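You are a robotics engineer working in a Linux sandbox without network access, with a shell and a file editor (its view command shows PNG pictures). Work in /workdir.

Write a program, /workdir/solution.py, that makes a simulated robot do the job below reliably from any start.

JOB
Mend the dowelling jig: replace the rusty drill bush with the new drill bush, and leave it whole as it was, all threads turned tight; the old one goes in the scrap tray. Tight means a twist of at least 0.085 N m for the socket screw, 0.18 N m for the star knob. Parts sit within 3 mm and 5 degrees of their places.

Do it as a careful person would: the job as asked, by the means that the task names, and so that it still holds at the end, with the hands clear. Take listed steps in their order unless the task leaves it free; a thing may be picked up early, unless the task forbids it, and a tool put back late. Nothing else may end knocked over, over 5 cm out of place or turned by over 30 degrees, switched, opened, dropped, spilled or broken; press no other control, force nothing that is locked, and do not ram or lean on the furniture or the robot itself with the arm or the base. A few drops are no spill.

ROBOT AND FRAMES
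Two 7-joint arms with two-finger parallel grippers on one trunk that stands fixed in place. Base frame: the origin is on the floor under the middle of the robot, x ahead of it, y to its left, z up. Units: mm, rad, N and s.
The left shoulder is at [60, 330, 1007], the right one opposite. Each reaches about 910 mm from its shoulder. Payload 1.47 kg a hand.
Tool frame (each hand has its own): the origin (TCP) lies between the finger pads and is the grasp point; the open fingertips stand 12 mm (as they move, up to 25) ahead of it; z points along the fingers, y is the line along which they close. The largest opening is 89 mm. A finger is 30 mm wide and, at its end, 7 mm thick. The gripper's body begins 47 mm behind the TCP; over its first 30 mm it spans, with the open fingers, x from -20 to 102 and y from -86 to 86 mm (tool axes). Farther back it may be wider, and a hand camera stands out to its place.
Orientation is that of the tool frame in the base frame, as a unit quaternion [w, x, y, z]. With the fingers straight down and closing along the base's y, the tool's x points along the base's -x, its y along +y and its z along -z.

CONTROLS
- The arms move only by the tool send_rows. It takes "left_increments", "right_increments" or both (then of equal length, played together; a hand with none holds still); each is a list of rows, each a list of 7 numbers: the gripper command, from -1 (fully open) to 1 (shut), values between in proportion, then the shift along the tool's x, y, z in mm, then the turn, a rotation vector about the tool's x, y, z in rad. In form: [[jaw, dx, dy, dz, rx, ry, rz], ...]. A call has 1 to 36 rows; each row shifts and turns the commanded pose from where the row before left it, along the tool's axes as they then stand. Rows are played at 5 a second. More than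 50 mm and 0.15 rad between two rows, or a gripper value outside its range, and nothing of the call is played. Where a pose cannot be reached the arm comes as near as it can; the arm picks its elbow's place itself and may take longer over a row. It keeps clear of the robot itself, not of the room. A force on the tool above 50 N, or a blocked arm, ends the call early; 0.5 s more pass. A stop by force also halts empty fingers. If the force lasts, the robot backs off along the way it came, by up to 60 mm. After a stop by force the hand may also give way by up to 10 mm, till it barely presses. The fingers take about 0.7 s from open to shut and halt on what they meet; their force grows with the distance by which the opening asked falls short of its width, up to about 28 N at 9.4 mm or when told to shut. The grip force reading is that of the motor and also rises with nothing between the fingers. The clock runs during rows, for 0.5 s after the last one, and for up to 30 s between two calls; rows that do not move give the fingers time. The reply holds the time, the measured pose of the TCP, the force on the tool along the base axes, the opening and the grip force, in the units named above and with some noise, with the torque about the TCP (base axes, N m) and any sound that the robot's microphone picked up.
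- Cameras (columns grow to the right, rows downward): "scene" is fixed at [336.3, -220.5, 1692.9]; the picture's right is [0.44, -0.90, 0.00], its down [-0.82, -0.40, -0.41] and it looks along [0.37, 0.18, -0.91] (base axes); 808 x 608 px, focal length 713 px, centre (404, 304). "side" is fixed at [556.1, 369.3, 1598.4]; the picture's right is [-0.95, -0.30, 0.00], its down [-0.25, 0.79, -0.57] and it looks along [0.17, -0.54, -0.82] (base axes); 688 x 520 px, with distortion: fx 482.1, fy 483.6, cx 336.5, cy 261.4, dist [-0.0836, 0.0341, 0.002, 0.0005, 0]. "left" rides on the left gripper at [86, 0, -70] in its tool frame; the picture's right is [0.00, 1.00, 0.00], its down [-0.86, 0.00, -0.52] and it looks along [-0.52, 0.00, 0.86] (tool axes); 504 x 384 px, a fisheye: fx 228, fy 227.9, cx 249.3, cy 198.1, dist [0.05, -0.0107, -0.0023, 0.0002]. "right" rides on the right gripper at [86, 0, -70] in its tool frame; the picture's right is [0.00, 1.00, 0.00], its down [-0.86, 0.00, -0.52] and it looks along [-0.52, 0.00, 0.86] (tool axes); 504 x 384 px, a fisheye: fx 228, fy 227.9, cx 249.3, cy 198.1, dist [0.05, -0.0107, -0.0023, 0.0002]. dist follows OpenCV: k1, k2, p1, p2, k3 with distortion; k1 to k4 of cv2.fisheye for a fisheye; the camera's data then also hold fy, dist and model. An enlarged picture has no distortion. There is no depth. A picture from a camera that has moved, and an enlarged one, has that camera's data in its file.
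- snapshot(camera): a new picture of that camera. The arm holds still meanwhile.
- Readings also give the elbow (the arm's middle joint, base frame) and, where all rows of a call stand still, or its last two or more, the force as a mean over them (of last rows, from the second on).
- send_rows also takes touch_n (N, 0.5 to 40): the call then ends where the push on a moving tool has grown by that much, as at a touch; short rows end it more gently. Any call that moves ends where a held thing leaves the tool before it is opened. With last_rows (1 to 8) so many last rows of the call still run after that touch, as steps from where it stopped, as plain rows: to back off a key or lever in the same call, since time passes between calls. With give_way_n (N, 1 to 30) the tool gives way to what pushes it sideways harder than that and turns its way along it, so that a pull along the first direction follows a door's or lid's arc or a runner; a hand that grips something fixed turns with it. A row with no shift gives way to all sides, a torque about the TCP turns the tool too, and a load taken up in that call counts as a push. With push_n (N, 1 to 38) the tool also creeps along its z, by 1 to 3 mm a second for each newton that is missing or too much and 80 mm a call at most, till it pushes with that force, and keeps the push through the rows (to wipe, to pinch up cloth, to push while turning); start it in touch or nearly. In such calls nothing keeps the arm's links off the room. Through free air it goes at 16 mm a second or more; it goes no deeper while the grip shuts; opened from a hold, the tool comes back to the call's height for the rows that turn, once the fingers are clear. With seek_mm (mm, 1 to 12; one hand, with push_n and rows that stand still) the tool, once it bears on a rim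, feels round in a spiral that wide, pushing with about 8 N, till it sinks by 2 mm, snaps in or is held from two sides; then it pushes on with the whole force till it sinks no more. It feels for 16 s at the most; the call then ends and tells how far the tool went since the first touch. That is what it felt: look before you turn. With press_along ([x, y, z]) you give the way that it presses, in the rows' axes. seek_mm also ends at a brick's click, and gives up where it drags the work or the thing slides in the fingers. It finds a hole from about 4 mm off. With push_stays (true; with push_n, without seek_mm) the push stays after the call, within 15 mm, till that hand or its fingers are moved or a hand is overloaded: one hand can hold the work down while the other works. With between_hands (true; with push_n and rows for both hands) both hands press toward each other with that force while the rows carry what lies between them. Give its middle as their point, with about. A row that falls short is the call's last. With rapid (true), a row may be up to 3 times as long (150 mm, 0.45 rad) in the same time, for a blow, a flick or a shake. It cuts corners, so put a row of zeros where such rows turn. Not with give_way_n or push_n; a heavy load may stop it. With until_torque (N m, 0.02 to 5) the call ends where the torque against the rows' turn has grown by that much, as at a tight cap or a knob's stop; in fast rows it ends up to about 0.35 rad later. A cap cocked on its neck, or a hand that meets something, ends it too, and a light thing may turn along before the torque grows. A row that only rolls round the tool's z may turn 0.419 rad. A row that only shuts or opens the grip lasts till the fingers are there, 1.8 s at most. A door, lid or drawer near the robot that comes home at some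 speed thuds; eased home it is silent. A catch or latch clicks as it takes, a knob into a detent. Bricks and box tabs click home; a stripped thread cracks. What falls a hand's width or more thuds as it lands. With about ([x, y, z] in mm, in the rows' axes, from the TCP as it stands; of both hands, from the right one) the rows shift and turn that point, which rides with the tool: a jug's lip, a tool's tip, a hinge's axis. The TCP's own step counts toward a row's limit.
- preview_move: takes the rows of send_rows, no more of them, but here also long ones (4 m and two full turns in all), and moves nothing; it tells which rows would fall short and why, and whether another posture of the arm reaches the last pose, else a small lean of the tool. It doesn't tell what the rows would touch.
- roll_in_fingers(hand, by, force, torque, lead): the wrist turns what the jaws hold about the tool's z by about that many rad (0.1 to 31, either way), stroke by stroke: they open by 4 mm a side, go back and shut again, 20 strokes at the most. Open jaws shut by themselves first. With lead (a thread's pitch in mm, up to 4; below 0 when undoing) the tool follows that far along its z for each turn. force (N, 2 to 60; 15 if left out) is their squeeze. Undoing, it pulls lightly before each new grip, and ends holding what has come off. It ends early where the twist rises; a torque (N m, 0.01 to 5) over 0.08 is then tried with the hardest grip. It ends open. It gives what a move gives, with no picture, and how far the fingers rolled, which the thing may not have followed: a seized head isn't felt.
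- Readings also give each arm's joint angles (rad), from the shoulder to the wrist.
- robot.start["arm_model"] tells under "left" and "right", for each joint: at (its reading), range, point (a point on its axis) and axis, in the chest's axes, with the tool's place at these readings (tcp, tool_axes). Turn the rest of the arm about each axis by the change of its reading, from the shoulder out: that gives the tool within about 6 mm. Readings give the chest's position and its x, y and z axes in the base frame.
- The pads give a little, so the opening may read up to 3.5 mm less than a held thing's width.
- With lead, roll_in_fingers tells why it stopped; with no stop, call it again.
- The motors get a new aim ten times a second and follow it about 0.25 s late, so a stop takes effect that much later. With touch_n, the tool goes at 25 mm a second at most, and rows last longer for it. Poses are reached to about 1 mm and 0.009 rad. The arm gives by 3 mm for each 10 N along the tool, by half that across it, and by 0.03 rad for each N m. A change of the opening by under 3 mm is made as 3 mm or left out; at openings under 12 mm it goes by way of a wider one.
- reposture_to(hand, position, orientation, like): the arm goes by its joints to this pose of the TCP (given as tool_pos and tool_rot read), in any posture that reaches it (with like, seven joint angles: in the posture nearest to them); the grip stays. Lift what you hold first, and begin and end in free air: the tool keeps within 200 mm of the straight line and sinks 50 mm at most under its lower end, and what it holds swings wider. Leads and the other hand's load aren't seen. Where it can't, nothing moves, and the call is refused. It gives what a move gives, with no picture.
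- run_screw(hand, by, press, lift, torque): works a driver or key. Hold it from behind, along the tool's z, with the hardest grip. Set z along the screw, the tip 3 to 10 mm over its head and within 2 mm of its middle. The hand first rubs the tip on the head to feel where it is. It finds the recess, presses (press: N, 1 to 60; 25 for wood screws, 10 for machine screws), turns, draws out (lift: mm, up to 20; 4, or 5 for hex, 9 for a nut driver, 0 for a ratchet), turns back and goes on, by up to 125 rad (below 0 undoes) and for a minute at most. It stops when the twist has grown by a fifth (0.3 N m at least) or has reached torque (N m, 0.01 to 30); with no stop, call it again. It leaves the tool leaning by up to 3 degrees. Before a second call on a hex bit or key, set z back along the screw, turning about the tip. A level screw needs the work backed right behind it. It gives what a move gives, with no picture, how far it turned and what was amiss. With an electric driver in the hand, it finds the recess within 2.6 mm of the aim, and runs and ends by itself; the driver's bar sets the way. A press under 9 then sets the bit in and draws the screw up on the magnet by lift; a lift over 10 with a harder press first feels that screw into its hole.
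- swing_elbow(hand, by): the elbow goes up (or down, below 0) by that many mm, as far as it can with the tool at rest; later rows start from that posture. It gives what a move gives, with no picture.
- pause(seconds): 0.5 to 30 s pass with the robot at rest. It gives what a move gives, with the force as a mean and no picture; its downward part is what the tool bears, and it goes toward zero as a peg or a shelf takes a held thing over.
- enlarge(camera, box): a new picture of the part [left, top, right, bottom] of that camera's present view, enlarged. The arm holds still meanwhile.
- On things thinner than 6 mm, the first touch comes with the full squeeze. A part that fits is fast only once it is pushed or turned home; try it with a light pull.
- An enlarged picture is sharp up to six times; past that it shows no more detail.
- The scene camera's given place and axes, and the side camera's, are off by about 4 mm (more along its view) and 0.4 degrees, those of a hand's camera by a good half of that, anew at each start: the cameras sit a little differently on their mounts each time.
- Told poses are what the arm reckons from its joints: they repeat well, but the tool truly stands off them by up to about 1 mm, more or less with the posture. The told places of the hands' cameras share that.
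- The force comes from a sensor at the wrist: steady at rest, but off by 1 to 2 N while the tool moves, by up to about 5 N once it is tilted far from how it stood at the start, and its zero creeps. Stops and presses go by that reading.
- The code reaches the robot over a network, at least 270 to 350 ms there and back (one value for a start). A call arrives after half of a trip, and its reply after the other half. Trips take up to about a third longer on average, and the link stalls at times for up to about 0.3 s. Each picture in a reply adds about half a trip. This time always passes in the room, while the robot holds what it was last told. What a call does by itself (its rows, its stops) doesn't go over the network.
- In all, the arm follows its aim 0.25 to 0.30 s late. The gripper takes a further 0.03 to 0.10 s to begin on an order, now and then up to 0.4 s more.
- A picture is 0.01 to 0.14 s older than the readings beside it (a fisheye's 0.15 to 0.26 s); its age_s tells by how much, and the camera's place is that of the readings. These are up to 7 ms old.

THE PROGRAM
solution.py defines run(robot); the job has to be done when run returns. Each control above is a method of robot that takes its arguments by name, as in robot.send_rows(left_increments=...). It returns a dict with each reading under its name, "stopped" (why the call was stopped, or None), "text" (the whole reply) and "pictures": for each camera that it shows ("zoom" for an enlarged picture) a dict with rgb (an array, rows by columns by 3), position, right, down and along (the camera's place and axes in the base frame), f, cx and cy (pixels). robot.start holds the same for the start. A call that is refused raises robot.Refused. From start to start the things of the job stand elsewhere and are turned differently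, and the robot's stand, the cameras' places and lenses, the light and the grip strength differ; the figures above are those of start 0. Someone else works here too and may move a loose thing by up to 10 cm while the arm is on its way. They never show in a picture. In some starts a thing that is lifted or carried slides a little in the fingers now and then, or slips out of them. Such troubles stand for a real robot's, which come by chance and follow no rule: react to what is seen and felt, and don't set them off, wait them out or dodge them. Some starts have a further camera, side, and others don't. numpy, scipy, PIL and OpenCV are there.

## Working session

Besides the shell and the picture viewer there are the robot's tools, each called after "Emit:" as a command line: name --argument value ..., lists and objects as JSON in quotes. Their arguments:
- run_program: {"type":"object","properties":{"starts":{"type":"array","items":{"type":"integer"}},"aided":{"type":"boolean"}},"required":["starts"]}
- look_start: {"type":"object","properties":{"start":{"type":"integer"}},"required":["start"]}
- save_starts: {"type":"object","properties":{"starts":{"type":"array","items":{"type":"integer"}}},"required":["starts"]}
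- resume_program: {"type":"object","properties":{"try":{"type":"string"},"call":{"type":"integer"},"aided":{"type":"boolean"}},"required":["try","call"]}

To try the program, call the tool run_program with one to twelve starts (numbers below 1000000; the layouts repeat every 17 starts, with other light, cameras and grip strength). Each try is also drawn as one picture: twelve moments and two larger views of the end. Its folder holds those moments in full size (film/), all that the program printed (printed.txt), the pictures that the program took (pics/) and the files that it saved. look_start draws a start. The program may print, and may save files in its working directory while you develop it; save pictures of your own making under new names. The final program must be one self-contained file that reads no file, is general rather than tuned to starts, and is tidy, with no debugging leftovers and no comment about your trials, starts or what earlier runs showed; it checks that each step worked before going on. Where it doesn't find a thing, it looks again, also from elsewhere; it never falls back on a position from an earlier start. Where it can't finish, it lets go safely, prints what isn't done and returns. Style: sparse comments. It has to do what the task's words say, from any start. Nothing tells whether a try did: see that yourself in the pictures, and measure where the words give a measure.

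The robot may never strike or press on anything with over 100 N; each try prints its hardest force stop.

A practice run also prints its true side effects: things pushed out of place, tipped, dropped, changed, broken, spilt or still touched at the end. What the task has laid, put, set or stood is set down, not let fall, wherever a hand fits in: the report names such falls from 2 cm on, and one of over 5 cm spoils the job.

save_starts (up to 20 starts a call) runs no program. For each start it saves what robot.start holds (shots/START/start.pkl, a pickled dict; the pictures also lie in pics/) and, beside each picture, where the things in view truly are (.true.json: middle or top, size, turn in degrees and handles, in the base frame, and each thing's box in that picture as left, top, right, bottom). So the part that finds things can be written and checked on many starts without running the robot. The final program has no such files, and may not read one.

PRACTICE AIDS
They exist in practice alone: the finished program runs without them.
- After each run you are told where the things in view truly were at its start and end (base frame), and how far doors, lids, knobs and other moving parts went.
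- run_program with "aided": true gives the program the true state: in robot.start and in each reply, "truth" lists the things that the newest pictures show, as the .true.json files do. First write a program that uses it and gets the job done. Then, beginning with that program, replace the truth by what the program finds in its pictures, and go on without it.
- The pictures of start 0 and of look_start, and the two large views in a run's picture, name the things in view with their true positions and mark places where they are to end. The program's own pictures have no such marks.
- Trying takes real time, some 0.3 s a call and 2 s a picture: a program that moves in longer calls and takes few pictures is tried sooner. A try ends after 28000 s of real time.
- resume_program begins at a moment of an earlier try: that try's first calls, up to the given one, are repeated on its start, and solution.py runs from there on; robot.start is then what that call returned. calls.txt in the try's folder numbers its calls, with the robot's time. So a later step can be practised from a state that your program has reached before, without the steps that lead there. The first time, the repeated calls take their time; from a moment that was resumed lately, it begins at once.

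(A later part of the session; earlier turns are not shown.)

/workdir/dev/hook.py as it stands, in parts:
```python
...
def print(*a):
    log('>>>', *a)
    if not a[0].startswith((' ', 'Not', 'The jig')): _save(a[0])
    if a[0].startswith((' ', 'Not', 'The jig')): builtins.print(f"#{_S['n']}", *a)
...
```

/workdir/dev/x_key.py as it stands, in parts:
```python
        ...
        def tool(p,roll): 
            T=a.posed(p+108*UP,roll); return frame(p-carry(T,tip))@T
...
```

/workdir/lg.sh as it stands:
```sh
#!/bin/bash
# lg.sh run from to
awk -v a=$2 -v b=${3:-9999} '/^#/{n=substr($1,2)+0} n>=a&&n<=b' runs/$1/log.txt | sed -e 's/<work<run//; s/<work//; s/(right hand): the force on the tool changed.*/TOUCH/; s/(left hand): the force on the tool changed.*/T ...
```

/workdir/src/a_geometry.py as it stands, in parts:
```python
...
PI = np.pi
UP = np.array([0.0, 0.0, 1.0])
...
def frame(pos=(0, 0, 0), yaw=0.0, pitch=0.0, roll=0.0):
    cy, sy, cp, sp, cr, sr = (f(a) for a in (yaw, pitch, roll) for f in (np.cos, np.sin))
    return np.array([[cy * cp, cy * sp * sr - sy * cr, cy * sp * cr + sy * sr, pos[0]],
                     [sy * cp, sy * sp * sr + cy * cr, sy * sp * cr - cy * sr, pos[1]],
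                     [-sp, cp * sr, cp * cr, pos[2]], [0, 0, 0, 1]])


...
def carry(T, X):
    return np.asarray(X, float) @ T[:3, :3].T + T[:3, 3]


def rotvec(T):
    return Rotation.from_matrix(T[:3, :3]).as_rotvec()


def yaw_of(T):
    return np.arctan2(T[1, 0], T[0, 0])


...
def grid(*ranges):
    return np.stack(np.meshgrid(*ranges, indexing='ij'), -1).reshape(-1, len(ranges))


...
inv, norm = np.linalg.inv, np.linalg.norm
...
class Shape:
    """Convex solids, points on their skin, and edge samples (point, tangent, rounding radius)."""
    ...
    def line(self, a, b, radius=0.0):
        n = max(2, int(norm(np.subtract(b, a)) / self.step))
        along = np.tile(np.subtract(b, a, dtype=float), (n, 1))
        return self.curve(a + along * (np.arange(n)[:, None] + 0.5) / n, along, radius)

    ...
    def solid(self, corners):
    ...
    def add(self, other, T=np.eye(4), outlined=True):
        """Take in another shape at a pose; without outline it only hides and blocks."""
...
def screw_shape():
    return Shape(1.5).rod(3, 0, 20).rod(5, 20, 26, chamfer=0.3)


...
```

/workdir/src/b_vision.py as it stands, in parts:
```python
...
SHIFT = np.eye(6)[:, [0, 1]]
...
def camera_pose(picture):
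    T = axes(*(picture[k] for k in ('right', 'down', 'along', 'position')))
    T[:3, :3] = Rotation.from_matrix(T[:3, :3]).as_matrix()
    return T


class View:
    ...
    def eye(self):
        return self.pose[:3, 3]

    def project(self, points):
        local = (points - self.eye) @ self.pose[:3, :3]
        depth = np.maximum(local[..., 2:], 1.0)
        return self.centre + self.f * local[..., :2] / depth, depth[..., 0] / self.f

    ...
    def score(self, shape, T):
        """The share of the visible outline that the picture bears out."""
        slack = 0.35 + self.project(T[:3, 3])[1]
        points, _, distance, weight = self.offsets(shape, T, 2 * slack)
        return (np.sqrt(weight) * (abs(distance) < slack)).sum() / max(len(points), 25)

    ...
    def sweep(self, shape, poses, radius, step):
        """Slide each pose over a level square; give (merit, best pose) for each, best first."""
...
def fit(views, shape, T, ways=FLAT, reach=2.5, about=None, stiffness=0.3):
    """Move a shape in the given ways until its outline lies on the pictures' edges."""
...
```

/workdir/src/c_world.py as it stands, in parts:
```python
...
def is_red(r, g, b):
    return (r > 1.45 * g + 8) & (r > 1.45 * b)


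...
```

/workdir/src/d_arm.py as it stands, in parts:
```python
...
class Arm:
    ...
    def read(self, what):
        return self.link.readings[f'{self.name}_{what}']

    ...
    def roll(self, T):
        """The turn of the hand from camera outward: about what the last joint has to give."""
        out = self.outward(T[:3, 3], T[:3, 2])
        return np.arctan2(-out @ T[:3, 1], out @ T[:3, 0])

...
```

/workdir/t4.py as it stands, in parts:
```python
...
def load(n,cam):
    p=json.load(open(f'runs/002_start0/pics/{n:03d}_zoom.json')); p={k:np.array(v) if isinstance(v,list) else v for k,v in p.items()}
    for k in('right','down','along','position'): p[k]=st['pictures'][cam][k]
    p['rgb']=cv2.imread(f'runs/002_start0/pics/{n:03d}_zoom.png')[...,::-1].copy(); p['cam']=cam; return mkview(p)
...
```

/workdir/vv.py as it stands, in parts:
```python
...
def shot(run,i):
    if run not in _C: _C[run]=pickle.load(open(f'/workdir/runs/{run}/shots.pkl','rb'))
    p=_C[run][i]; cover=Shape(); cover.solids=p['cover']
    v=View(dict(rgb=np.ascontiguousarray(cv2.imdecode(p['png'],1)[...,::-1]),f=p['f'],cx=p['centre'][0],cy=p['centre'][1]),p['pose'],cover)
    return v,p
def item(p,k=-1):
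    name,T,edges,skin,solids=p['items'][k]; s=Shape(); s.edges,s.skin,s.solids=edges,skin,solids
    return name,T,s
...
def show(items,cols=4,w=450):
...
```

View /workdir/m.png

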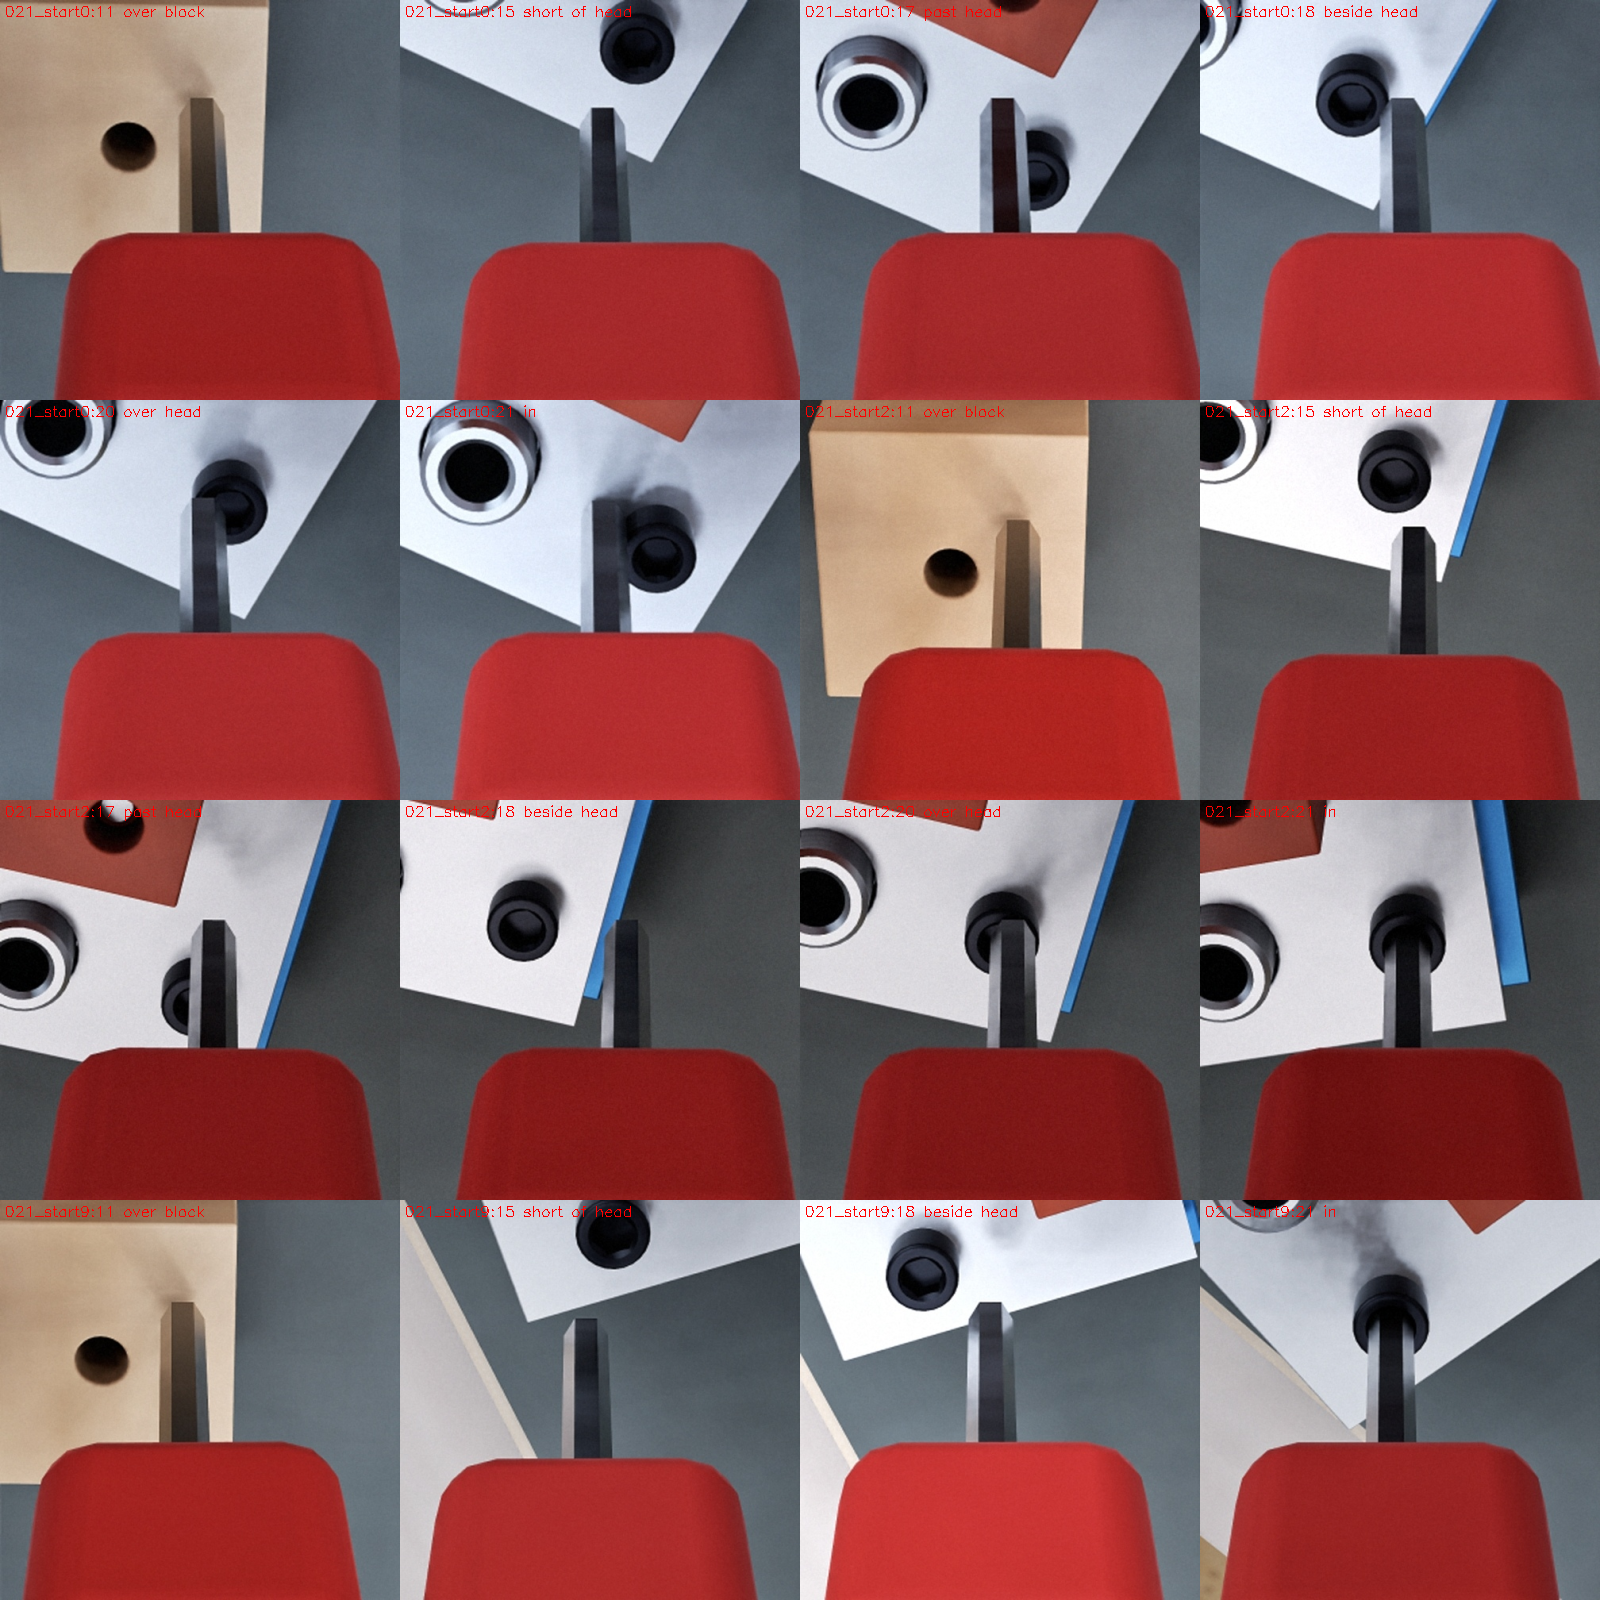

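```bash
cd /workdir && for s in 2 9; do echo == $s; grep -E -A30 'pic 21' runs/021_start$s/log.txt >/dev/null; grep -E '   = (step)' runs/021_start$s/log.txt | sed 's/.* z / /; s/F \[.*\] //' | tr '\n' ';'; echo; grep -E '   = (lift|back)' runs/021_start$s/log.txt | awk '{print}' | grep -B1 -A2 -E 'z -3' | sed 's/tip(tool xy)//; s/  */ /g'| head -24; done; cat vv.py
```

```text
== 2
 -3.78 Tz -0.01 r -0.56; -3.78 Tz 0.01 r -0.53; -3.78 Tz 0.1 r -0.50; -3.77 Tz -0.01 r -0.52; -3.78 Tz -0.01 r -0.55; -3.78 Tz -0.02 r -0.58; -3.78 Tz -0.02 r -0.61; -3.78 Tz -0.01 r -0.64; -3.78 Tz -0.02 r -0.67; -3.78 Tz -0.01 r -0.70; -3.78 Tz -0.01 r -0.73; -3.78 Tz -0.03 r -0.76; -3.78 Tz -0.02 r -0.79; -3.78 Tz -0.06 r -0.82; -3.78 Tz -0.02 r -0.79; -3.78 Tz -0.02 r -0.77; -3.78 Tz -0.02 r -0.74; -3.77 Tz -0.01 r -0.71;
== 9
 -3.45 Tz 0.04 r -0.59; -3.46 Tz 0.07 r -0.56; -3.46 Tz 0.0 r -0.59; -3.46 Tz 0.0 r -0.62; -3.46 Tz 0.0 r -0.65; -3.46 Tz 0.0 r -0.68; -3.45 Tz 0.0 r -0.71; -3.45 Tz 0.0 r -0.74; -3.33 Tz -0.01 r -0.77; -3.34 Tz 0.0 r -0.80; -3.34 Tz -0.01 r -0.83; -3.33 Tz -0.02 r -0.86; -3.31 Tz -0.06 r -0.89; -3.33 Tz -0.01 r -0.86; -3.35 Tz 0.0 r -0.83; -3.34 Tz 0.0 r -0.80; -3.34 Tz -0.01 r -0.77;
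 = lift False [0.99 1.02] z 3.27 F [ 0.1 -0. -0.1] Tz 0.0 r 0.10
 = back [ 0.91 -0.16] z -3.64 F [ 0. 0.1 -0.6] Tz 0.01 r -0.63
 = lift False [ 0.69 -0.22] z 2.86 F [ 0.2 0.1 -0. ] Tz 0.0 r -0.63
 = back [ 0.93 -0.08] z -3.87 F [-0. 0.1 -0.8] Tz 0.0 r -0.57
 = lift False [ 0.89 -0.24] z 3.23 F [-0.1 0.2 -0. ] Tz 0.0 r -0.57
 = back [0.02 3.26] z 0.08 F [-0.8 1.1 -5.3] Tz 0.0 r 0.09
--
 = lift False [1.09 2.39] z 3.87 F [ 0.2 -0.2 0.4] Tz 0.0 r 0.09
 = back [ 0.99 -0.25] z -3.75 F [ 0.3 0.2 -0.7] Tz 0.0 r -0.51
 = lift False [ 1.03 -0.14] z 3.36 F [0.1 0. 0. ] Tz 0.0 r -0.51
 = back [-0.54 2.33] z -0.04 F [-0.6 0.6 -4.9] Tz 0.0 r 0.10
--
 = lift False [-1.83 1.75] z 2.85 F [0.1 0.2 0.1] Tz 0.0 r 0.10
 = back [ 1.04 -0.17] z -3.73 F [-0.1 0.1 -0.7] Tz 0.0 r -0.43
 = lift False [0.95 0.2 ] z 3.27 F [-0.2 -0.1 0.1] Tz -0.01 r -0.43
 = back [-0.63 3.21] z -0.04 F [-1.3 1.1 -5.3] Tz -0.01 r 0.08
import pickle,glob,sys,time
src=''.join(open(f).read() for f in sorted(glob.glob('/workdir/src/[a-g]_*.py')))
exec(compile(src,'src','exec'))
np.set_printoptions(precision=2, suppress=True, linewidth=200)
_C={}
def shot(run,i):
    if run not in _C: _C[run]=pickle.load(open(f'/workdir/runs/{run}/shots.pkl','rb'))
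    p=_C[run][i]; cover=Shape(); cover.solids=p['cover']
    v=View(dict(rgb=np.ascontiguousarray(cv2.imdecode(p['png'],1)[...,::-1]),f=p['f'],cx=p['centre'][0],cy=p['centre'][1]),p['pose'],cover)
    return v,p
def item(p,k=-1):
    name,T,edges,skin,solids=p['items'][k]; s=Shape(); s.edges,s.skin,s.solids=edges,skin,solids
    return name,T,s
class R0:
    class Refused(Exception): pass
    def __init__(s,n): s.start=pickle.load(open(f'/workdir/shots/{n}/start.pkl','rb'))
def job(n,board):
    J=Job(R0(n)); J.board.pose=frame((*board,MAT))
    for part,at in J.fittings.items(): part.pose=J.board.pose@frame(at)
    J.body.pose=J.new.pose=J.board.pose; J.body.lost=J.new.lost=True
    return J
def show(items,cols=4,w=450):
    ims=[]
    for v,shape,T,txt in items:
        im=np.ascontiguousarray(v.rgb[...,::-1]); s=w/max(im.shape[:2]); im=cv2.resize(im,None,fx=s,fy=s,interpolation=cv2.INTER_AREA if s<1 else cv2.INTER_CUBIC)
        if shape is not None:
            slack=0.35+v.project(T[:3,3])[1]
            pts,_,d,wt=v.offsets(shape,T,2*slack)
            for (u,vv),dd,ww in zip(v.project(pts)[0],d,wt):
                g=np.sqrt(ww)*(abs(dd)<slack); cv2.circle(im,(int((u+.5)*s*16),int((vv+.5)*s*16)),18,(0,int(255*g),int(255*(1-g))),-1,cv2.LINE_AA,4)
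        c=np.zeros((w,w,3),np.uint8); c[:im.shape[0],:im.shape[1]]=im[:w,:w]; cv2.putText(c,txt,(4,16),0,.5,(0,0,255),1); ims.append(c)
    while len(ims)%cols: ims.append(np.zeros_like(ims[0]))
    cv2.imwrite('/workdir/m.png',np.vstack([np.hstack(ims[i:i+cols]) for i in range(0,len(ims),cols)]))
```

```bash
cd /workdir && cat > t7.py <<'E'
exec(open('vv.py').read())
def tip_shape():
    shape, turns = Shape(2.0), np.arange(7) * PI / 3 + PI / 6
    corners = 2.89 * np.column_stack([np.cos(turns), np.sin(turns), 0 * turns])
    for corner in corners[1:]:
        shape.line(corner, corner + 26 * UP)
    shape.step = 0.3
    for a, b in zip(corners, corners[1:]):
        shape.line(a, b)
    return shape.solid(np.vstack([corners, corners + 40 * UP]))
TIP=tip_shape(); out=[]
for run,z,I in (('021_start0',105.84,(10,11,15,17,18,20,22)),('021_start2',107.17,(10,11,15,17,18,20,22)),('021_start9',106.84,(10,11,15,17,18,20,22))):
    for i in I:
        v,p=shot(run,i); tool=p['tool']; T=tool@frame((0,0,z),roll=PI); t=time.time()
        f=v.sweep(TIP,[T],9,0.4); T=fit([v],TIP,f[0][1],SHIFT,0.8)
        print(run,i,p['tag'][:12],'merit %.2f score %.2f'%(f[0][0],v.score(TIP,T)),carry(inv(tool),T[:3,3]),'%.2fs'%(time.time()-t))
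        if i in(10,15,17,20): out.append((v,TIP,T,f'{run} {i}'))
show(out,4,400)
E
python3 t7.py
```

```text
021_start0 10 over hole merit 0.94 score 0.98 [  2.72   1.25 105.76] 0.29s
021_start0 11 over block merit 0.94 score 1.00 [  2.95   0.83 105.77] 0.27s
021_start0 15 short of hea merit 0.91 score 0.96 [  4.41  -2.16 105.83] 0.27s
021_start0 17 past head merit 0.95 score 0.98 [  4.58  -2.22 105.82] 0.27s
021_start0 18 beside head merit 0.88 score 0.92 [  4.02  -0.8  105.86] 0.26s
021_start0 20 over head merit 0.89 score 0.95 [  4.46  -1.92 105.82] 0.22s
021_start0 22 end merit 0.93 score 0.95 [  1.91  -1.03 105.84] 0.27s
021_start2 10 over hole merit 0.87 score 0.95 [  2.17  -0.01 107.15] 0.24s
021_start2 11 over block merit 0.95 score 1.00 [  2.21  -0.3  107.16] 0.27s
021_start2 15 short of hea merit 0.95 score 0.98 [  3.9    1.75 107.17] 0.23s
021_start2 17 past head merit 0.96 score 0.99 [  4.18   1.25 107.19] 0.24s
021_start2 18 beside head merit 0.95 score 0.99 [  3.95   1.31 107.19] 0.24s
021_start2 20 over head merit 0.95 score 0.94 [  3.97   1.39 107.16] 0.24s
021_start2 22 end merit 0.99 score 1.00 [  4.19  -0.93 107.15] 0.27s
021_start9 10 over hole merit 0.95 score 0.96 [  3.11   0.21 106.8 ] 0.24s
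021_start9 11 over block merit 0.94 score 1.00 [  3.34   0.1  106.8 ] 0.26s
021_start9 15 short of hea merit 0.93 score 0.97 [  0.89  -2.2  106.85] 0.25s
021_start9 17 past head merit 0.96 score 0.97 [  1.07  -1.53 106.84] 0.27s
021_start9 18 beside head merit 0.92 score 0.97 [  0.27  -1.34 106.84] 0.31s
021_start9 20 over head merit 0.88 score 0.87 [  0.32  -0.84 106.84] 0.24s
021_start9 22 end merit 0.94 score 0.96 [  0.29   0.88 106.84] 0.30s
```

View /workdir/m.png

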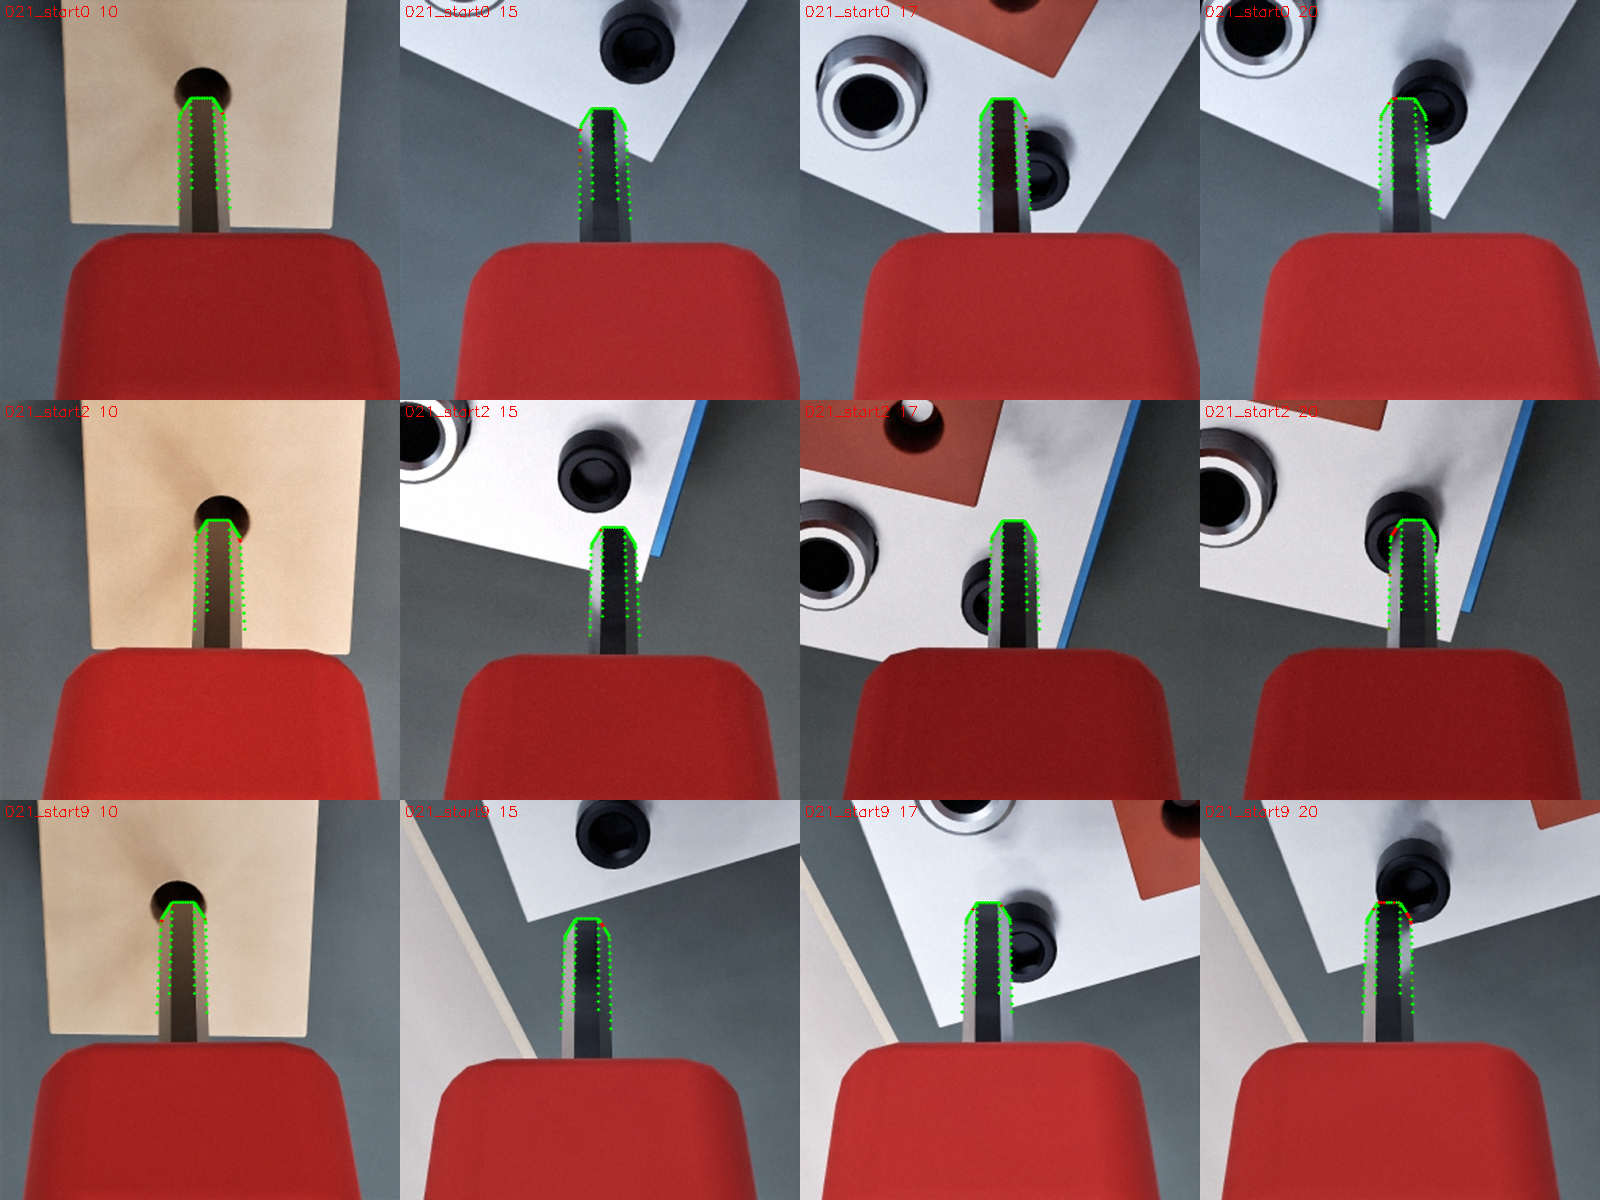

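```bash
cd /workdir && cat > t8.py <<'E'
exec(open('t7.py').read().split('TIP=tip_shape()')[0]); TIP=tip_shape(); ims=[]
for run,z in (('021_start0',105.84),('021_start2',107.17),('021_start9',106.84)):
    row=[]
    for i in (10,11,15,17,18,20,22):
        v,p=shot(run,i); tool=p['tool']; T=tool@frame((0,0,z),roll=PI)
        f=v.sweep(TIP,[T],9,0.4); T=fit([v],TIP,f[0][1],SHIFT,0.8)
        C=inv(tool)@v.pose
        # handle edges on the plane tool z=10
        X=grid([30.],np.arange(-16,16,0.05),[8.]); uv=v.project(carry(tool,X))[0].astype(np.float32)
        c=cv2.remap(v.rgb,uv[None],None,cv2.INTER_LINEAR)[0].astype(float); red=X[is_red(*c.T),1]
        X=grid(np.arange(28,50,0.05),[0.],[14.]); uv=v.project(carry(tool,X))[0].astype(np.float32)
        c=cv2.remap(v.rgb,uv[None],None,cv2.INTER_LINEAR)[0].astype(float); rx=X[is_red(*c.T),0]
        print(run,i,p['tag'][:10],'tip',carry(inv(tool),T[:3,3]),'cam',C[:3,3],C[:3,2].round(3),'handle y',red.min().round(2) if len(red) else None,red.max().round(2) if len(red) else None,'end',rx.max().round(2))
E
python3 t8.py; W=150 ./lg.sh 021_start0 22 42
```

```text
021_start0 10 over hole tip [  2.72   1.25 105.76] cam [ 82.12  -1.33 -69.37] [-0.52  0.    0.86] handle y -9.0 12.35 end 36.25
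021_start0 11 over block tip [  2.95   0.83 105.77] cam [ 82.71  -1.11 -69.87] [-0.52 -0.    0.86] handle y -9.2 12.3 end 36.55
021_start0 15 short of h tip [  4.41  -2.16 105.83] cam [ 84.58  -4.53 -69.39] [-0.52  0.    0.85] handle y None None end 38.3
021_start0 17 past head tip [  4.58  -2.22 105.82] cam [ 84.44  -3.97 -69.54] [-0.52 -0.    0.86] handle y -12.5 9.4 end 49.95
021_start0 18 beside hea tip [  4.02  -0.8  105.86] cam [ 84.04  -3.12 -69.31] [-0.52  0.    0.85] handle y -11.35 10.45 end 37.85
021_start0 20 over head tip [  4.46  -1.92 105.82] cam [ 84.14  -4.01 -69.14] [-0.52 -0.    0.86] handle y -12.3 9.5 end 38.2
021_start0 22 end tip [  1.91  -1.03 105.84] cam [ 82.2   -3.4  -69.32] [-0.52  0.    0.85] handle y -11.4 9.9 end 36.1
021_start2 10 over hole tip [  2.17  -0.01 107.15] cam [ 84.11  -1.91 -69.86] [-0.51 -0.    0.86] handle y -12.1 9.35 end 46.8
021_start2 11 over block tip [  2.21  -0.3  107.16] cam [ 84.7   -1.65 -70.87] [-0.51 -0.    0.86] handle y -12.15 9.5 end 37.5
021_start2 15 short of h tip [  3.9    1.75 107.17] cam [ 86.15   0.27 -71.13] [-0.51  0.    0.86] handle y None None end 39.05
021_start2 17 past head tip [  4.18   1.25 107.19] cam [ 85.88   0.05 -70.55] [-0.51 -0.    0.86] handle y None None end 39.35
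021_start2 18 beside hea tip [  3.95   1.31 107.19] cam [ 85.88   0.23 -70.05] [-0.51 -0.    0.86] handle y None None end 39.3
021_start2 20 over head tip [  3.97   1.39 107.16] cam [ 86.07   0.38 -70.37] [-0.51 -0.    0.86] handle y None None end 39.2
021_start2 22 end tip [  4.19  -0.93 107.15] cam [ 86.16  -1.32 -70.49] [-0.51 -0.    0.86] handle y None None end 39.45
021_start9 10 over hole tip [  3.11   0.21 106.8 ] cam [ 86.2    1.68 -69.55] [-0.52  0.    0.86] handle y -9.25 12.35 end 47.8
021_start9 11 over block tip [  3.34   0.1  106.8 ] cam [ 86.79   1.76 -70.68] [-0.52  0.    0.86] handle y -9.45 12.4 end 38.2
021_start9 15 short of h tip [  0.89  -2.2  106.85] cam [ 83.97  -0.9  -69.88] [-0.52  0.    0.86] handle y -11.7 9.1 end 35.85
021_start9 17 past head tip [  1.07  -1.53 106.84] cam [ 84.47  -0.25 -70.59] [-0.52  0.    0.86] handle y -11.15 9.8 end 35.9
021_start9 18 beside hea tip [  0.27  -1.34 106.84] cam [ 83.88  -0.54 -70.06] [-0.52  0.    0.85] handle y -11.1 9.6 end 35.45
021_start9 20 over head tip [  0.32  -0.84 106.84] cam [ 84.19   0.3  -70.61] [-0.52  0.    0.85] handle y -10.5 10.3 end 35.45
021_start9 22 end tip [  0.29   0.88 106.84] cam [ 83.95   1.32 -69.94] [-0.52  0.    0.86] handle y -9.6 11.3 end 35.5
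#22 76s r move<approach<take x1 p[ 630.1 -347.9 894.4] tilt2.3 r 1.53 w39.1 F[ 0.6 -0.4 -0.3] Tz0.0 
#23 79s r feel<approach<take x9 {'touch_n': 4.0} p[ 631. -347.6 859.6] tilt2.1 r 1.53 w39.1 F[-0.1 0. -0.3] Tz0.0 
#24 80s r shut<take x1 p[ 631.2 -347.5 859.9] tilt2.3 r 1.53 w20.1 F[ 0.3 -0.3 -0. ] Tz0.0 
vision tip [ 0.52 0.16 108.57] hole tip [ 2.67 2.88 105.84]
#25 83s r draw_out<<module> x12 {'touch_n': 6} p[ 630.8 -347.1 904.6] tilt2.3 r 1.53 w20.1 F[ 0.2 -0.3 -1. ] Tz0.0 
#26 enlarge right [226, 159, 277, 210] pic
 pic 10 over hole
#27 85s r move<<module> x1 p[ 621. -354.4 903.8] tilt2.1 r 1.51 w19.5 F[ 0. -0.5 -1.3] Tz0.0 
#28 enlarge right [226, 159, 277, 210] pic
 pic 11 over block
#29 enlarge right [152, 125, 357, 330] <module>
#30 95s r travel<go x24 {'touch_n': 8} p[ 660.2 -177.3 921. ] tilt0.1 r -1.03 w19.5 F[ 0.2 -0.6 -0.9] Tz0.01 
#31 enlarge right [112, 6, 297, 191] measure<see
 match[13] jig 0.92 moved 0.3 c[ 635.9 -104.7 782.5] yaw -43.1 tilt 0.0 | err [-1.1 1.3 0.5] ty -43.0 tilt 0
#32 enlarge right [228, 111, 279, 161] refine<_refine
 refine[14] socket screw True 0.95 moved [ 0.12 -0.54 0. ] c[ 670.9 -151.5 786. ] yaw -43.1 tilt 0.0 | err [-1.1 0.5 0. ] ty -43.0 tilt 0
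head [ 670.85 -151.52 799. ]
#33 97s r move<<module> x1 p[ 665.1 -161.6 912.7] tilt0.1 r -1.01 w19.5 F[ 0.1 -0.5 -0.8] Tz0.0 
#34 enlarge right [226, 158, 277, 208] pic
 pic 15 short of head
#35 enlarge right [229, 131, 279, 182] refine<_refine
 refine[16] socket screw True 0.92 moved [0.02 0.15 0. ] c[ 670.9 -151.4 786. ] yaw -43.1 tilt 0.0 | err [-1.1 0.6 0. ] ty -43.0 tilt 0
#36 99s r move<<module> x1 p[ 671. -141.2 913.2] tilt0.3 r -0.98 w19.5 F[-0.2 -0.4 -0.8] Tz0.0 
#37 enlarge right [226, 159, 277, 210] pic
 pic 17 past head
#38 101s r move<<module> x1 p[ 678.3 -156. 912.9] tilt0.5 r -1.01 w19.5 F[ 0.3 -0.3 -0.8] Tz0.01 
#39 enlarge right [226, 159, 277, 210] pic
 pic 18 beside head
#40 enlarge right [217, 141, 267, 191] refine<_refine
 refine[19] socket screw True 0.92 moved [ 0.09 -0.01 0. ] c[ 671. -151.4 786. ] yaw -43.1 tilt 0.0 | err [-1. 0.6 0. ] ty -43.0 tilt 0
#41 103s r move<<module> x1 p[ 667.5 -154. 907.6] tilt0.5 r -1.00 w19.5 F[ 0.4 -0.6 -0.5] Tz0.0 
#42 enlarge right [226, 159, 277, 210] pic
 pic 20 over head
```

```bash
cd /workdir && cat > t9.py <<'E'
exec(open('vv.py').read())
for run in ('020_start0','020_start2','020_start8','020_start5'):
    S=pickle.load(open(f'runs/{run}/shots.pkl','rb'))
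    P=[p for p in S[12:] if norm(p['pose'][:3,3]-p['tool'][:3,3])<130]
    A=[];b=[]
    for p in P:
        C=inv(p['tool'])@p['pose']; A.append(np.hstack([np.eye(3),p['tool'][:3,:3].T[:,:2]])); b.append(C[:3,3])
    A=np.vstack(A); b=np.concatenate(b); x=np.linalg.lstsq(A,b,rcond=None)[0]; r=(b-A@x).reshape(-1,3)
    print(run,len(P),'tool const',x[:3],'base const',x[3:],'raw std',b.reshape(-1,3).std(0),'res std',r.std(0))
    if run=='020_start0':
        for p,rr in list(zip(P,r))[:40]:
            C=inv(p['tool'])@p['pose']; print('  ',p['n'],p['tag'][:14].ljust(14),p['tool'][:3,3].round(0),'yaw %4.0f'%np.degrees(yaw_of(p['tool'])),'C',C[:3,3],'base',p['tool'][:3,:3]@(C[:3,3]-x[:3]))
E
python3 t9.py; ls runs/021_start0/pics | head -5; cat runs/021_start0/pics/$(ls runs/021_start0/pics | grep json | tail -1)
```

```text
020_start0 121 tool const [ 83.44  -2.36 -69.4 ] base const [-1.21  0.95] raw std [1.03 0.98 0.34] res std [0.26 0.32 0.33]
   28 measure<see    [646. -92. 898.] yaw   22 C [ 82.56  -3.44 -69.08] base [-1.22  0.68 -0.33]
   46 measure<see    [647. -93. 888.] yaw -103 C [ 82.93  -0.95 -69.04] base [-1.25  0.81 -0.36]
   47 refine<_refine [647. -93. 888.] yaw -103 C [ 83.12  -1.   -69.14] base [-1.25  0.61 -0.26]
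   83 measure<see    [647. -93. 856.] yaw -178 C [ 84.47  -0.73 -69.52] base [-1.1   1.59  0.11]
   89 measure<see    [648. -90. 871.] yaw  -44 C [ 82.39  -1.37 -69.87] base [-1.44  0.01  0.47]
   90 refine<_refine [648. -90. 871.] yaw  -44 C [ 82.39  -1.37 -69.77] base [-1.44  0.01  0.37]
   100 measure<see    [583. -68. 869.] yaw  -43 C [ 81.92  -2.21 -68.97] base [-1.2   0.94 -0.43]
   101 refine<_refine [583. -68. 869.] yaw  -43 C [ 81.99  -2.14 -69.07] base [-1.2   0.84 -0.33]
   152 measure<see    [ 676. -155.  869.] yaw  -43 C [ 81.72  -1.98 -69.63] base [-1.5   0.9   0.23]
   153 refine<_refine [ 676. -155.  869.] yaw  -43 C [ 81.65  -2.05 -69.63] base [-1.5   1.    0.23]
   200 measure<see    [ 634. -104.  869.] yaw  -43 C [ 81.77  -2.55 -69.65] base [-1.08  1.27  0.25]
   201 refine<_refine [ 634. -104.  869.] yaw  -43 C [ 81.85  -2.61 -69.75] base [-0.98  1.27  0.35]
   212 measure<see    [ 578. -125.  889.] yaw   22 C [ 83.22  -3.49 -69.18] base [-0.63  0.97 -0.23]
   213 pick_rusty<wor [ 578. -125.  889.] yaw   22 C [ 83.26  -3.58 -69.28] base [-0.63  1.07 -0.13]
   215 measure<see    [ 624. -111.  870.] yaw   27 C [ 82.45  -3.62 -68.63] base [-1.56  0.63 -0.58]
   216 refine<_refine [ 624. -111.  870.] yaw   27 C [ 82.32  -3.44 -68.81] base [-1.56  0.43 -0.38]
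   222 measure<see    [ 792. -350.  836.] yaw  145 C [ 84.79  -2.17 -69.46] base [-0.99  0.92 -0.17]
   227 measure<see    [ 788. -348.  831.] yaw  145 C [ 84.76  -2.3  -70.12] base [-1.14  0.86  0.48]
   229 measure<see    [575. 132. 869.] yaw   41 C [ 83.17  -3.55 -69.76] base [-0.99  0.73  0.35]
   234 measure<see    [ 606. -122.  852.] yaw   27 C [ 82.72  -3.88 -69.38] base [-1.32  1.04 -0.03]
   235 inspect<_inspe [ 606. -122.  852.] yaw   27 C [ 82.81  -3.83 -69.58] base [-1.22  1.04  0.17]
   246 measure<see    [ 574. -140.  889.] yaw   28 C [ 82.85  -4.01 -69.1 ] base [-1.29  1.19 -0.3 ]
   247 refine<_refine [ 574. -140.  889.] yaw   28 C [ 82.98  -4.05 -69.1 ] base [-1.19  1.29 -0.3 ]
   249 measure<see    [662.  -8. 868.] yaw  -42 C [ 82.05  -2.53 -69.47] base [-0.9   1.06  0.07]
   255 measure<see    [583. -55. 855.] yaw  -43 C [ 81.67  -2.13 -69.45] base [-1.44  1.05  0.03]
   256 inspect<_inspe [583. -55. 855.] yaw  -43 C [ 81.67  -2.28 -69.55] base [-1.34  1.15  0.13]
   268 measure<see    [590. -62. 889.] yaw  -38 C [ 81.97  -2.35 -69.12] base [-1.16  0.89 -0.29]
   269 refine<_refine [590. -62. 889.] yaw  -38 C [ 81.97  -2.35 -69.12] base [-1.16  0.89 -0.29]
   271 measure<see    [539. -34. 889.] yaw  -33 C [ 81.82  -2.34 -69.68] base [-1.37  0.86  0.27]
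   272 refine<_refine [539. -34. 889.] yaw  -33 C [ 81.82  -2.34 -69.58] base [-1.37  0.86  0.17]
   274 measure<see    [581. -66. 870.] yaw  -44 C [ 81.76  -2.31 -69.61] base [-1.25  1.12  0.21]
   275 refine<_refine [581. -66. 870.] yaw  -44 C [ 81.76  -2.31 -69.51] base [-1.25  1.12  0.11]
   311 measure<see    [ 717. -114.  888.] yaw -143 C [ 83.75  -0.95 -70.03] base [-1.1   0.93  0.63]
   312 refine<_refine [ 717. -114.  888.] yaw -143 C [ 83.76  -0.95 -70.33] base [-1.1   0.93  0.93]
   314 measure<see    [ 673. -152.  871.] yaw  -43 C [ 81.26  -2.48 -69.3 ] base [-1.51  1.56 -0.11]
   315 refine<_refine [ 673. -152.  871.] yaw  -43 C [ 81.41  -2.47 -69.2 ] base [-1.41  1.46 -0.21]
   353 measure<see    [ 632. -348.  907.] yaw  -90 C [ 82.74  -1.08 -69.34] base [-1.28  0.69 -0.07]
   359 measure<see    [ 682. -167.  926.] yaw  126 C [ 84.93  -2.78 -69.25] base [-1.22  0.97 -0.15]
   360 inspect<_inspe [ 682. -167.  926.] yaw  126 C [ 84.93  -2.78 -69.15] base [-1.22  0.97 -0.25]
   431 inspect<_inspe [ 679. -142.  942.] yaw   61 C [ 83.34  -3.97 -69.62] base [-1.43  0.68  0.35]
020_start2 73 tool const [ 84.92  -0.75 -70.32] base const [1.27 0.83] raw std [0.88 0.99 0.33] res std [0.36 0.34 0.3 ]
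020_start8 75 tool const [ 86.91  -2.17 -70.18] base const [ 1.33 -0.62] raw std [0.73 1.24 0.4 ] res std [0.27 0.29 0.38]
020_start5 84 tool const [ 84.77  -1.44 -70.97] base const [1.61 0.66] raw std [0.91 1.41 0.42] res std [0.26 0.28 0.42]
000_left.json
000_left.png
000_right.json
000_right.png
000_scene.json
{"position": [682.6, -94.1, 992.2], "right": [0.9597, -0.2812, 0.0007], "down": [-0.2411, -0.822, 0.516], "along": [-0.1445, -0.4954, -0.8566], "f": 1880.2, "cx": 197.8, "cy": 779.0, "age_s": 0.167}
```

```bash
cd /workdir && cat > t10.py <<'E'
exec(open('t7.py').read().split('TIP=tip_shape()')[0]); TIP=tip_shape(); SC=screw_shape()
for run,z in (('021_start0',105.84),('021_start2',107.17),('021_start9',106.84)):
    _,p=shot(run,14); T0=item(p)[1]; I=(14,15,16,18,19,20)
    C0=inv(shot(run,14)[1]['tool'])@shot(run,14)[0].pose
    for i in I:
        v,p=shot(run,i); tool=p['tool']; C=inv(tool)@v.pose
        if i==20: v.cover.add(TIP,fit([v],TIP,v.sweep(TIP,[tool@frame((0,0,z),roll=PI)],9,0.4)[0][1],SHIFT,.8),False)
        A=fit([v],SC,T0,SHIFT,1.5); keep=v.pose; v.pose=tool@C0; B=fit([v],SC,T0,SHIFT,2.5)
        tipc=''
        if i in (15,18,20):
            T=fit([v],TIP,v.sweep(TIP,[tool@frame((0,0,z),roll=PI)],9,0.4)[0][1],SHIFT,.8); tipc=carry(inv(tool),T[:3,3])
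        print(run,i,'told',(A-T0)[:2,3],'via tool',(B-T0)[:2,3],'dC',(C-C0)[:3,3],'rot mrad',1000*rotvec(C@inv(C0)),tipc)
import json
for n in (0,2,5,8):
    s=pickle.load(open(f'shots/{n}/start.pkl','rb'))
    for h in('right','left'):
        T=frame(s[h+'_tool_pos']); T[:3,:3]=Rotation.from_quat(np.roll(s[h+'_tool_rot'],-1)).as_matrix(); C=inv(T)@camera_pose(s['pictures'][h]); print(n,h,s[h+'_tool_rot'],C[:3,3],'base',T[:3,:3]@(C[:3,3]-[86,0,-70]),(1000*C[:3,2]).round(0),(1000*C[:3,0]).round(0))
E
python3 t10.py
```

```text
021_start0 14 told [ 0. -0.] via tool [ 0. -0.] dC [0. 0. 0.] rot mrad [-0. -0. -0.] 
021_start0 15 told [0.   0.19] via tool [ 0.07 -0.27] dC [ 0.46 -0.34 -0.  ] rot mrad [ 0.29 -0.04 -1.52] [  3.96  -1.89 105.83]
021_start0 16 told [0.02 0.15] via tool [ 0.19 -0.23] dC [ 0.36 -0.31 -0.1 ] rot mrad [ 0.28 -0.1  -1.31] 
021_start0 18 told [0.15 0.16] via tool [-0.68  0.34] dC [-0.08  1.07  0.08] rot mrad [-0.05  0.6   0.21] [  3.94  -1.86 105.87]
021_start0 19 told [0.14 0.14] via tool [-0.84  0.24] dC [-0.02  0.94  0.18] rot mrad [0.   0.54 0.03] 
021_start0 20 told [0.04 0.24] via tool [-0.03 -0.26] dC [0.02 0.18 0.25] rot mrad [ 2.87  1.54 -2.92] [  3.54  -1.85 105.82]
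021_start2 14 told [ 0. -0.] via tool [-0. -0.] dC [0. 0. 0.] rot mrad [-0. -0. -0.] 
021_start2 15 told [-0.16 -0.1 ] via tool [-0.02 -0.31] dC [ 0.47 -0.48 -0.51] rot mrad [-0.64 -0.49 -1.9 ] [  3.76   1.97 107.17]
021_start2 16 told [-0.07  0.02] via tool [ 0.1  -0.12] dC [ 0.38 -0.44 -0.51] rot mrad [-0.51 -0.59 -1.86] 
021_start2 18 told [ 0.03 -0.11] via tool [ 0.39 -0.35] dC [ 0.21 -0.53  0.58] rot mrad [ 1.6  -1.31 -3.14] [  3.75   1.86 107.19]
021_start2 19 told [ 0.12 -0.11] via tool [ 0.6  -0.34] dC [ 0.12 -0.48  0.58] rot mrad [ 1.8  -1.4  -3.06] 
021_start2 20 told [-0.14 -0.27] via tool [ 0.12 -0.5 ] dC [ 0.39 -0.37  0.26] rot mrad [ 0.8  -1.86 -1.13] [  2.98   1.78 107.16]
021_start9 14 told [-0.  0.] via tool [-0.  0.] dC [0. 0. 0.] rot mrad [-0. -0.  0.] 
021_start9 15 told [-0.18 -0.1 ] via tool [ 0.38 -0.36] dC [-0.38 -0.84  0.56] rot mrad [ 0.18  0.97 -1.23] [  0.8   -1.43 106.84]
021_start9 16 told [-0.21 -0.02] via tool [ 0.64 -0.31] dC [-0.42 -0.94  0.46] rot mrad [ 0.3   0.83 -1.36] 
021_start9 18 told [ 0.04 -0.01] via tool [0.25 0.44] dC [-0.47 -0.48  0.39] rot mrad [-1.83 -0.92 -1.77] [  0.77  -1.32 106.84]
021_start9 19 told [0.14 0.02] via tool [0.3  0.45] dC [-0.38 -0.52  0.29] rot mrad [-2.02 -0.85 -1.86] 
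021_start9 20 told [ 0.08 -0.21] via tool [-0.02  0.29] dC [-0.15  0.36 -0.17] rot mrad [ 0.56 -1.1  -1.67] [  0.8   -1.25 106.84]
0 right [0.0, 0.0, 1.0, 0.0] [ 86.7   0.5 -70.5] base [-0.7  0.5  0.5] [-517.    0.  856.] [   1. 1000.    1.]
0 left [0.0, 0.0, 1.0, 0.0] [ 86.    0.8 -70.5] base [0.  0.8 0.5] [-517.    0.  856.] [   1. 1000.    0.]
2 right [0.0, 0.0, 1.0, 0.0] [ 84.1   0.7 -70.5] base [1.9 0.7 0.5] [-517.    1.  856.] [   1. 1000.   -0.]
2 left [0.001, 0.0, 1.0, 0.0] [ 85.06   0.5  -70.27] base [0.94 0.5  0.27] [-518.    1.  856.] [   1. 1000.   -1.]
5 right [0.0, 0.0, 1.0, 0.0] [ 84.1   0.7 -70.5] base [1.9 0.7 0.5] [-517.    1.  856.] [   0. 1000.   -2.]
5 left [0.001, 0.0, 1.0, 0.0] [ 84.56   0.2  -70.47] base [1.44 0.2  0.47] [-517.    1.  856.] [  -1. 1000.   -1.]
8 right [0.0, 0.0, 1.0, -0.001] [ 84.3   -1.04 -70.6 ] base [ 1.7  -1.04  0.6 ] [-517.    0.  856.] [   0. 1000.   -0.]
8 left [0.001, -0.001, 1.0, -0.001] [ 84.86  -0.47 -70.67] base [ 1.14 -0.47  0.67] [-517.   -0.  856.] [  -0. 1000.   -0.]
```

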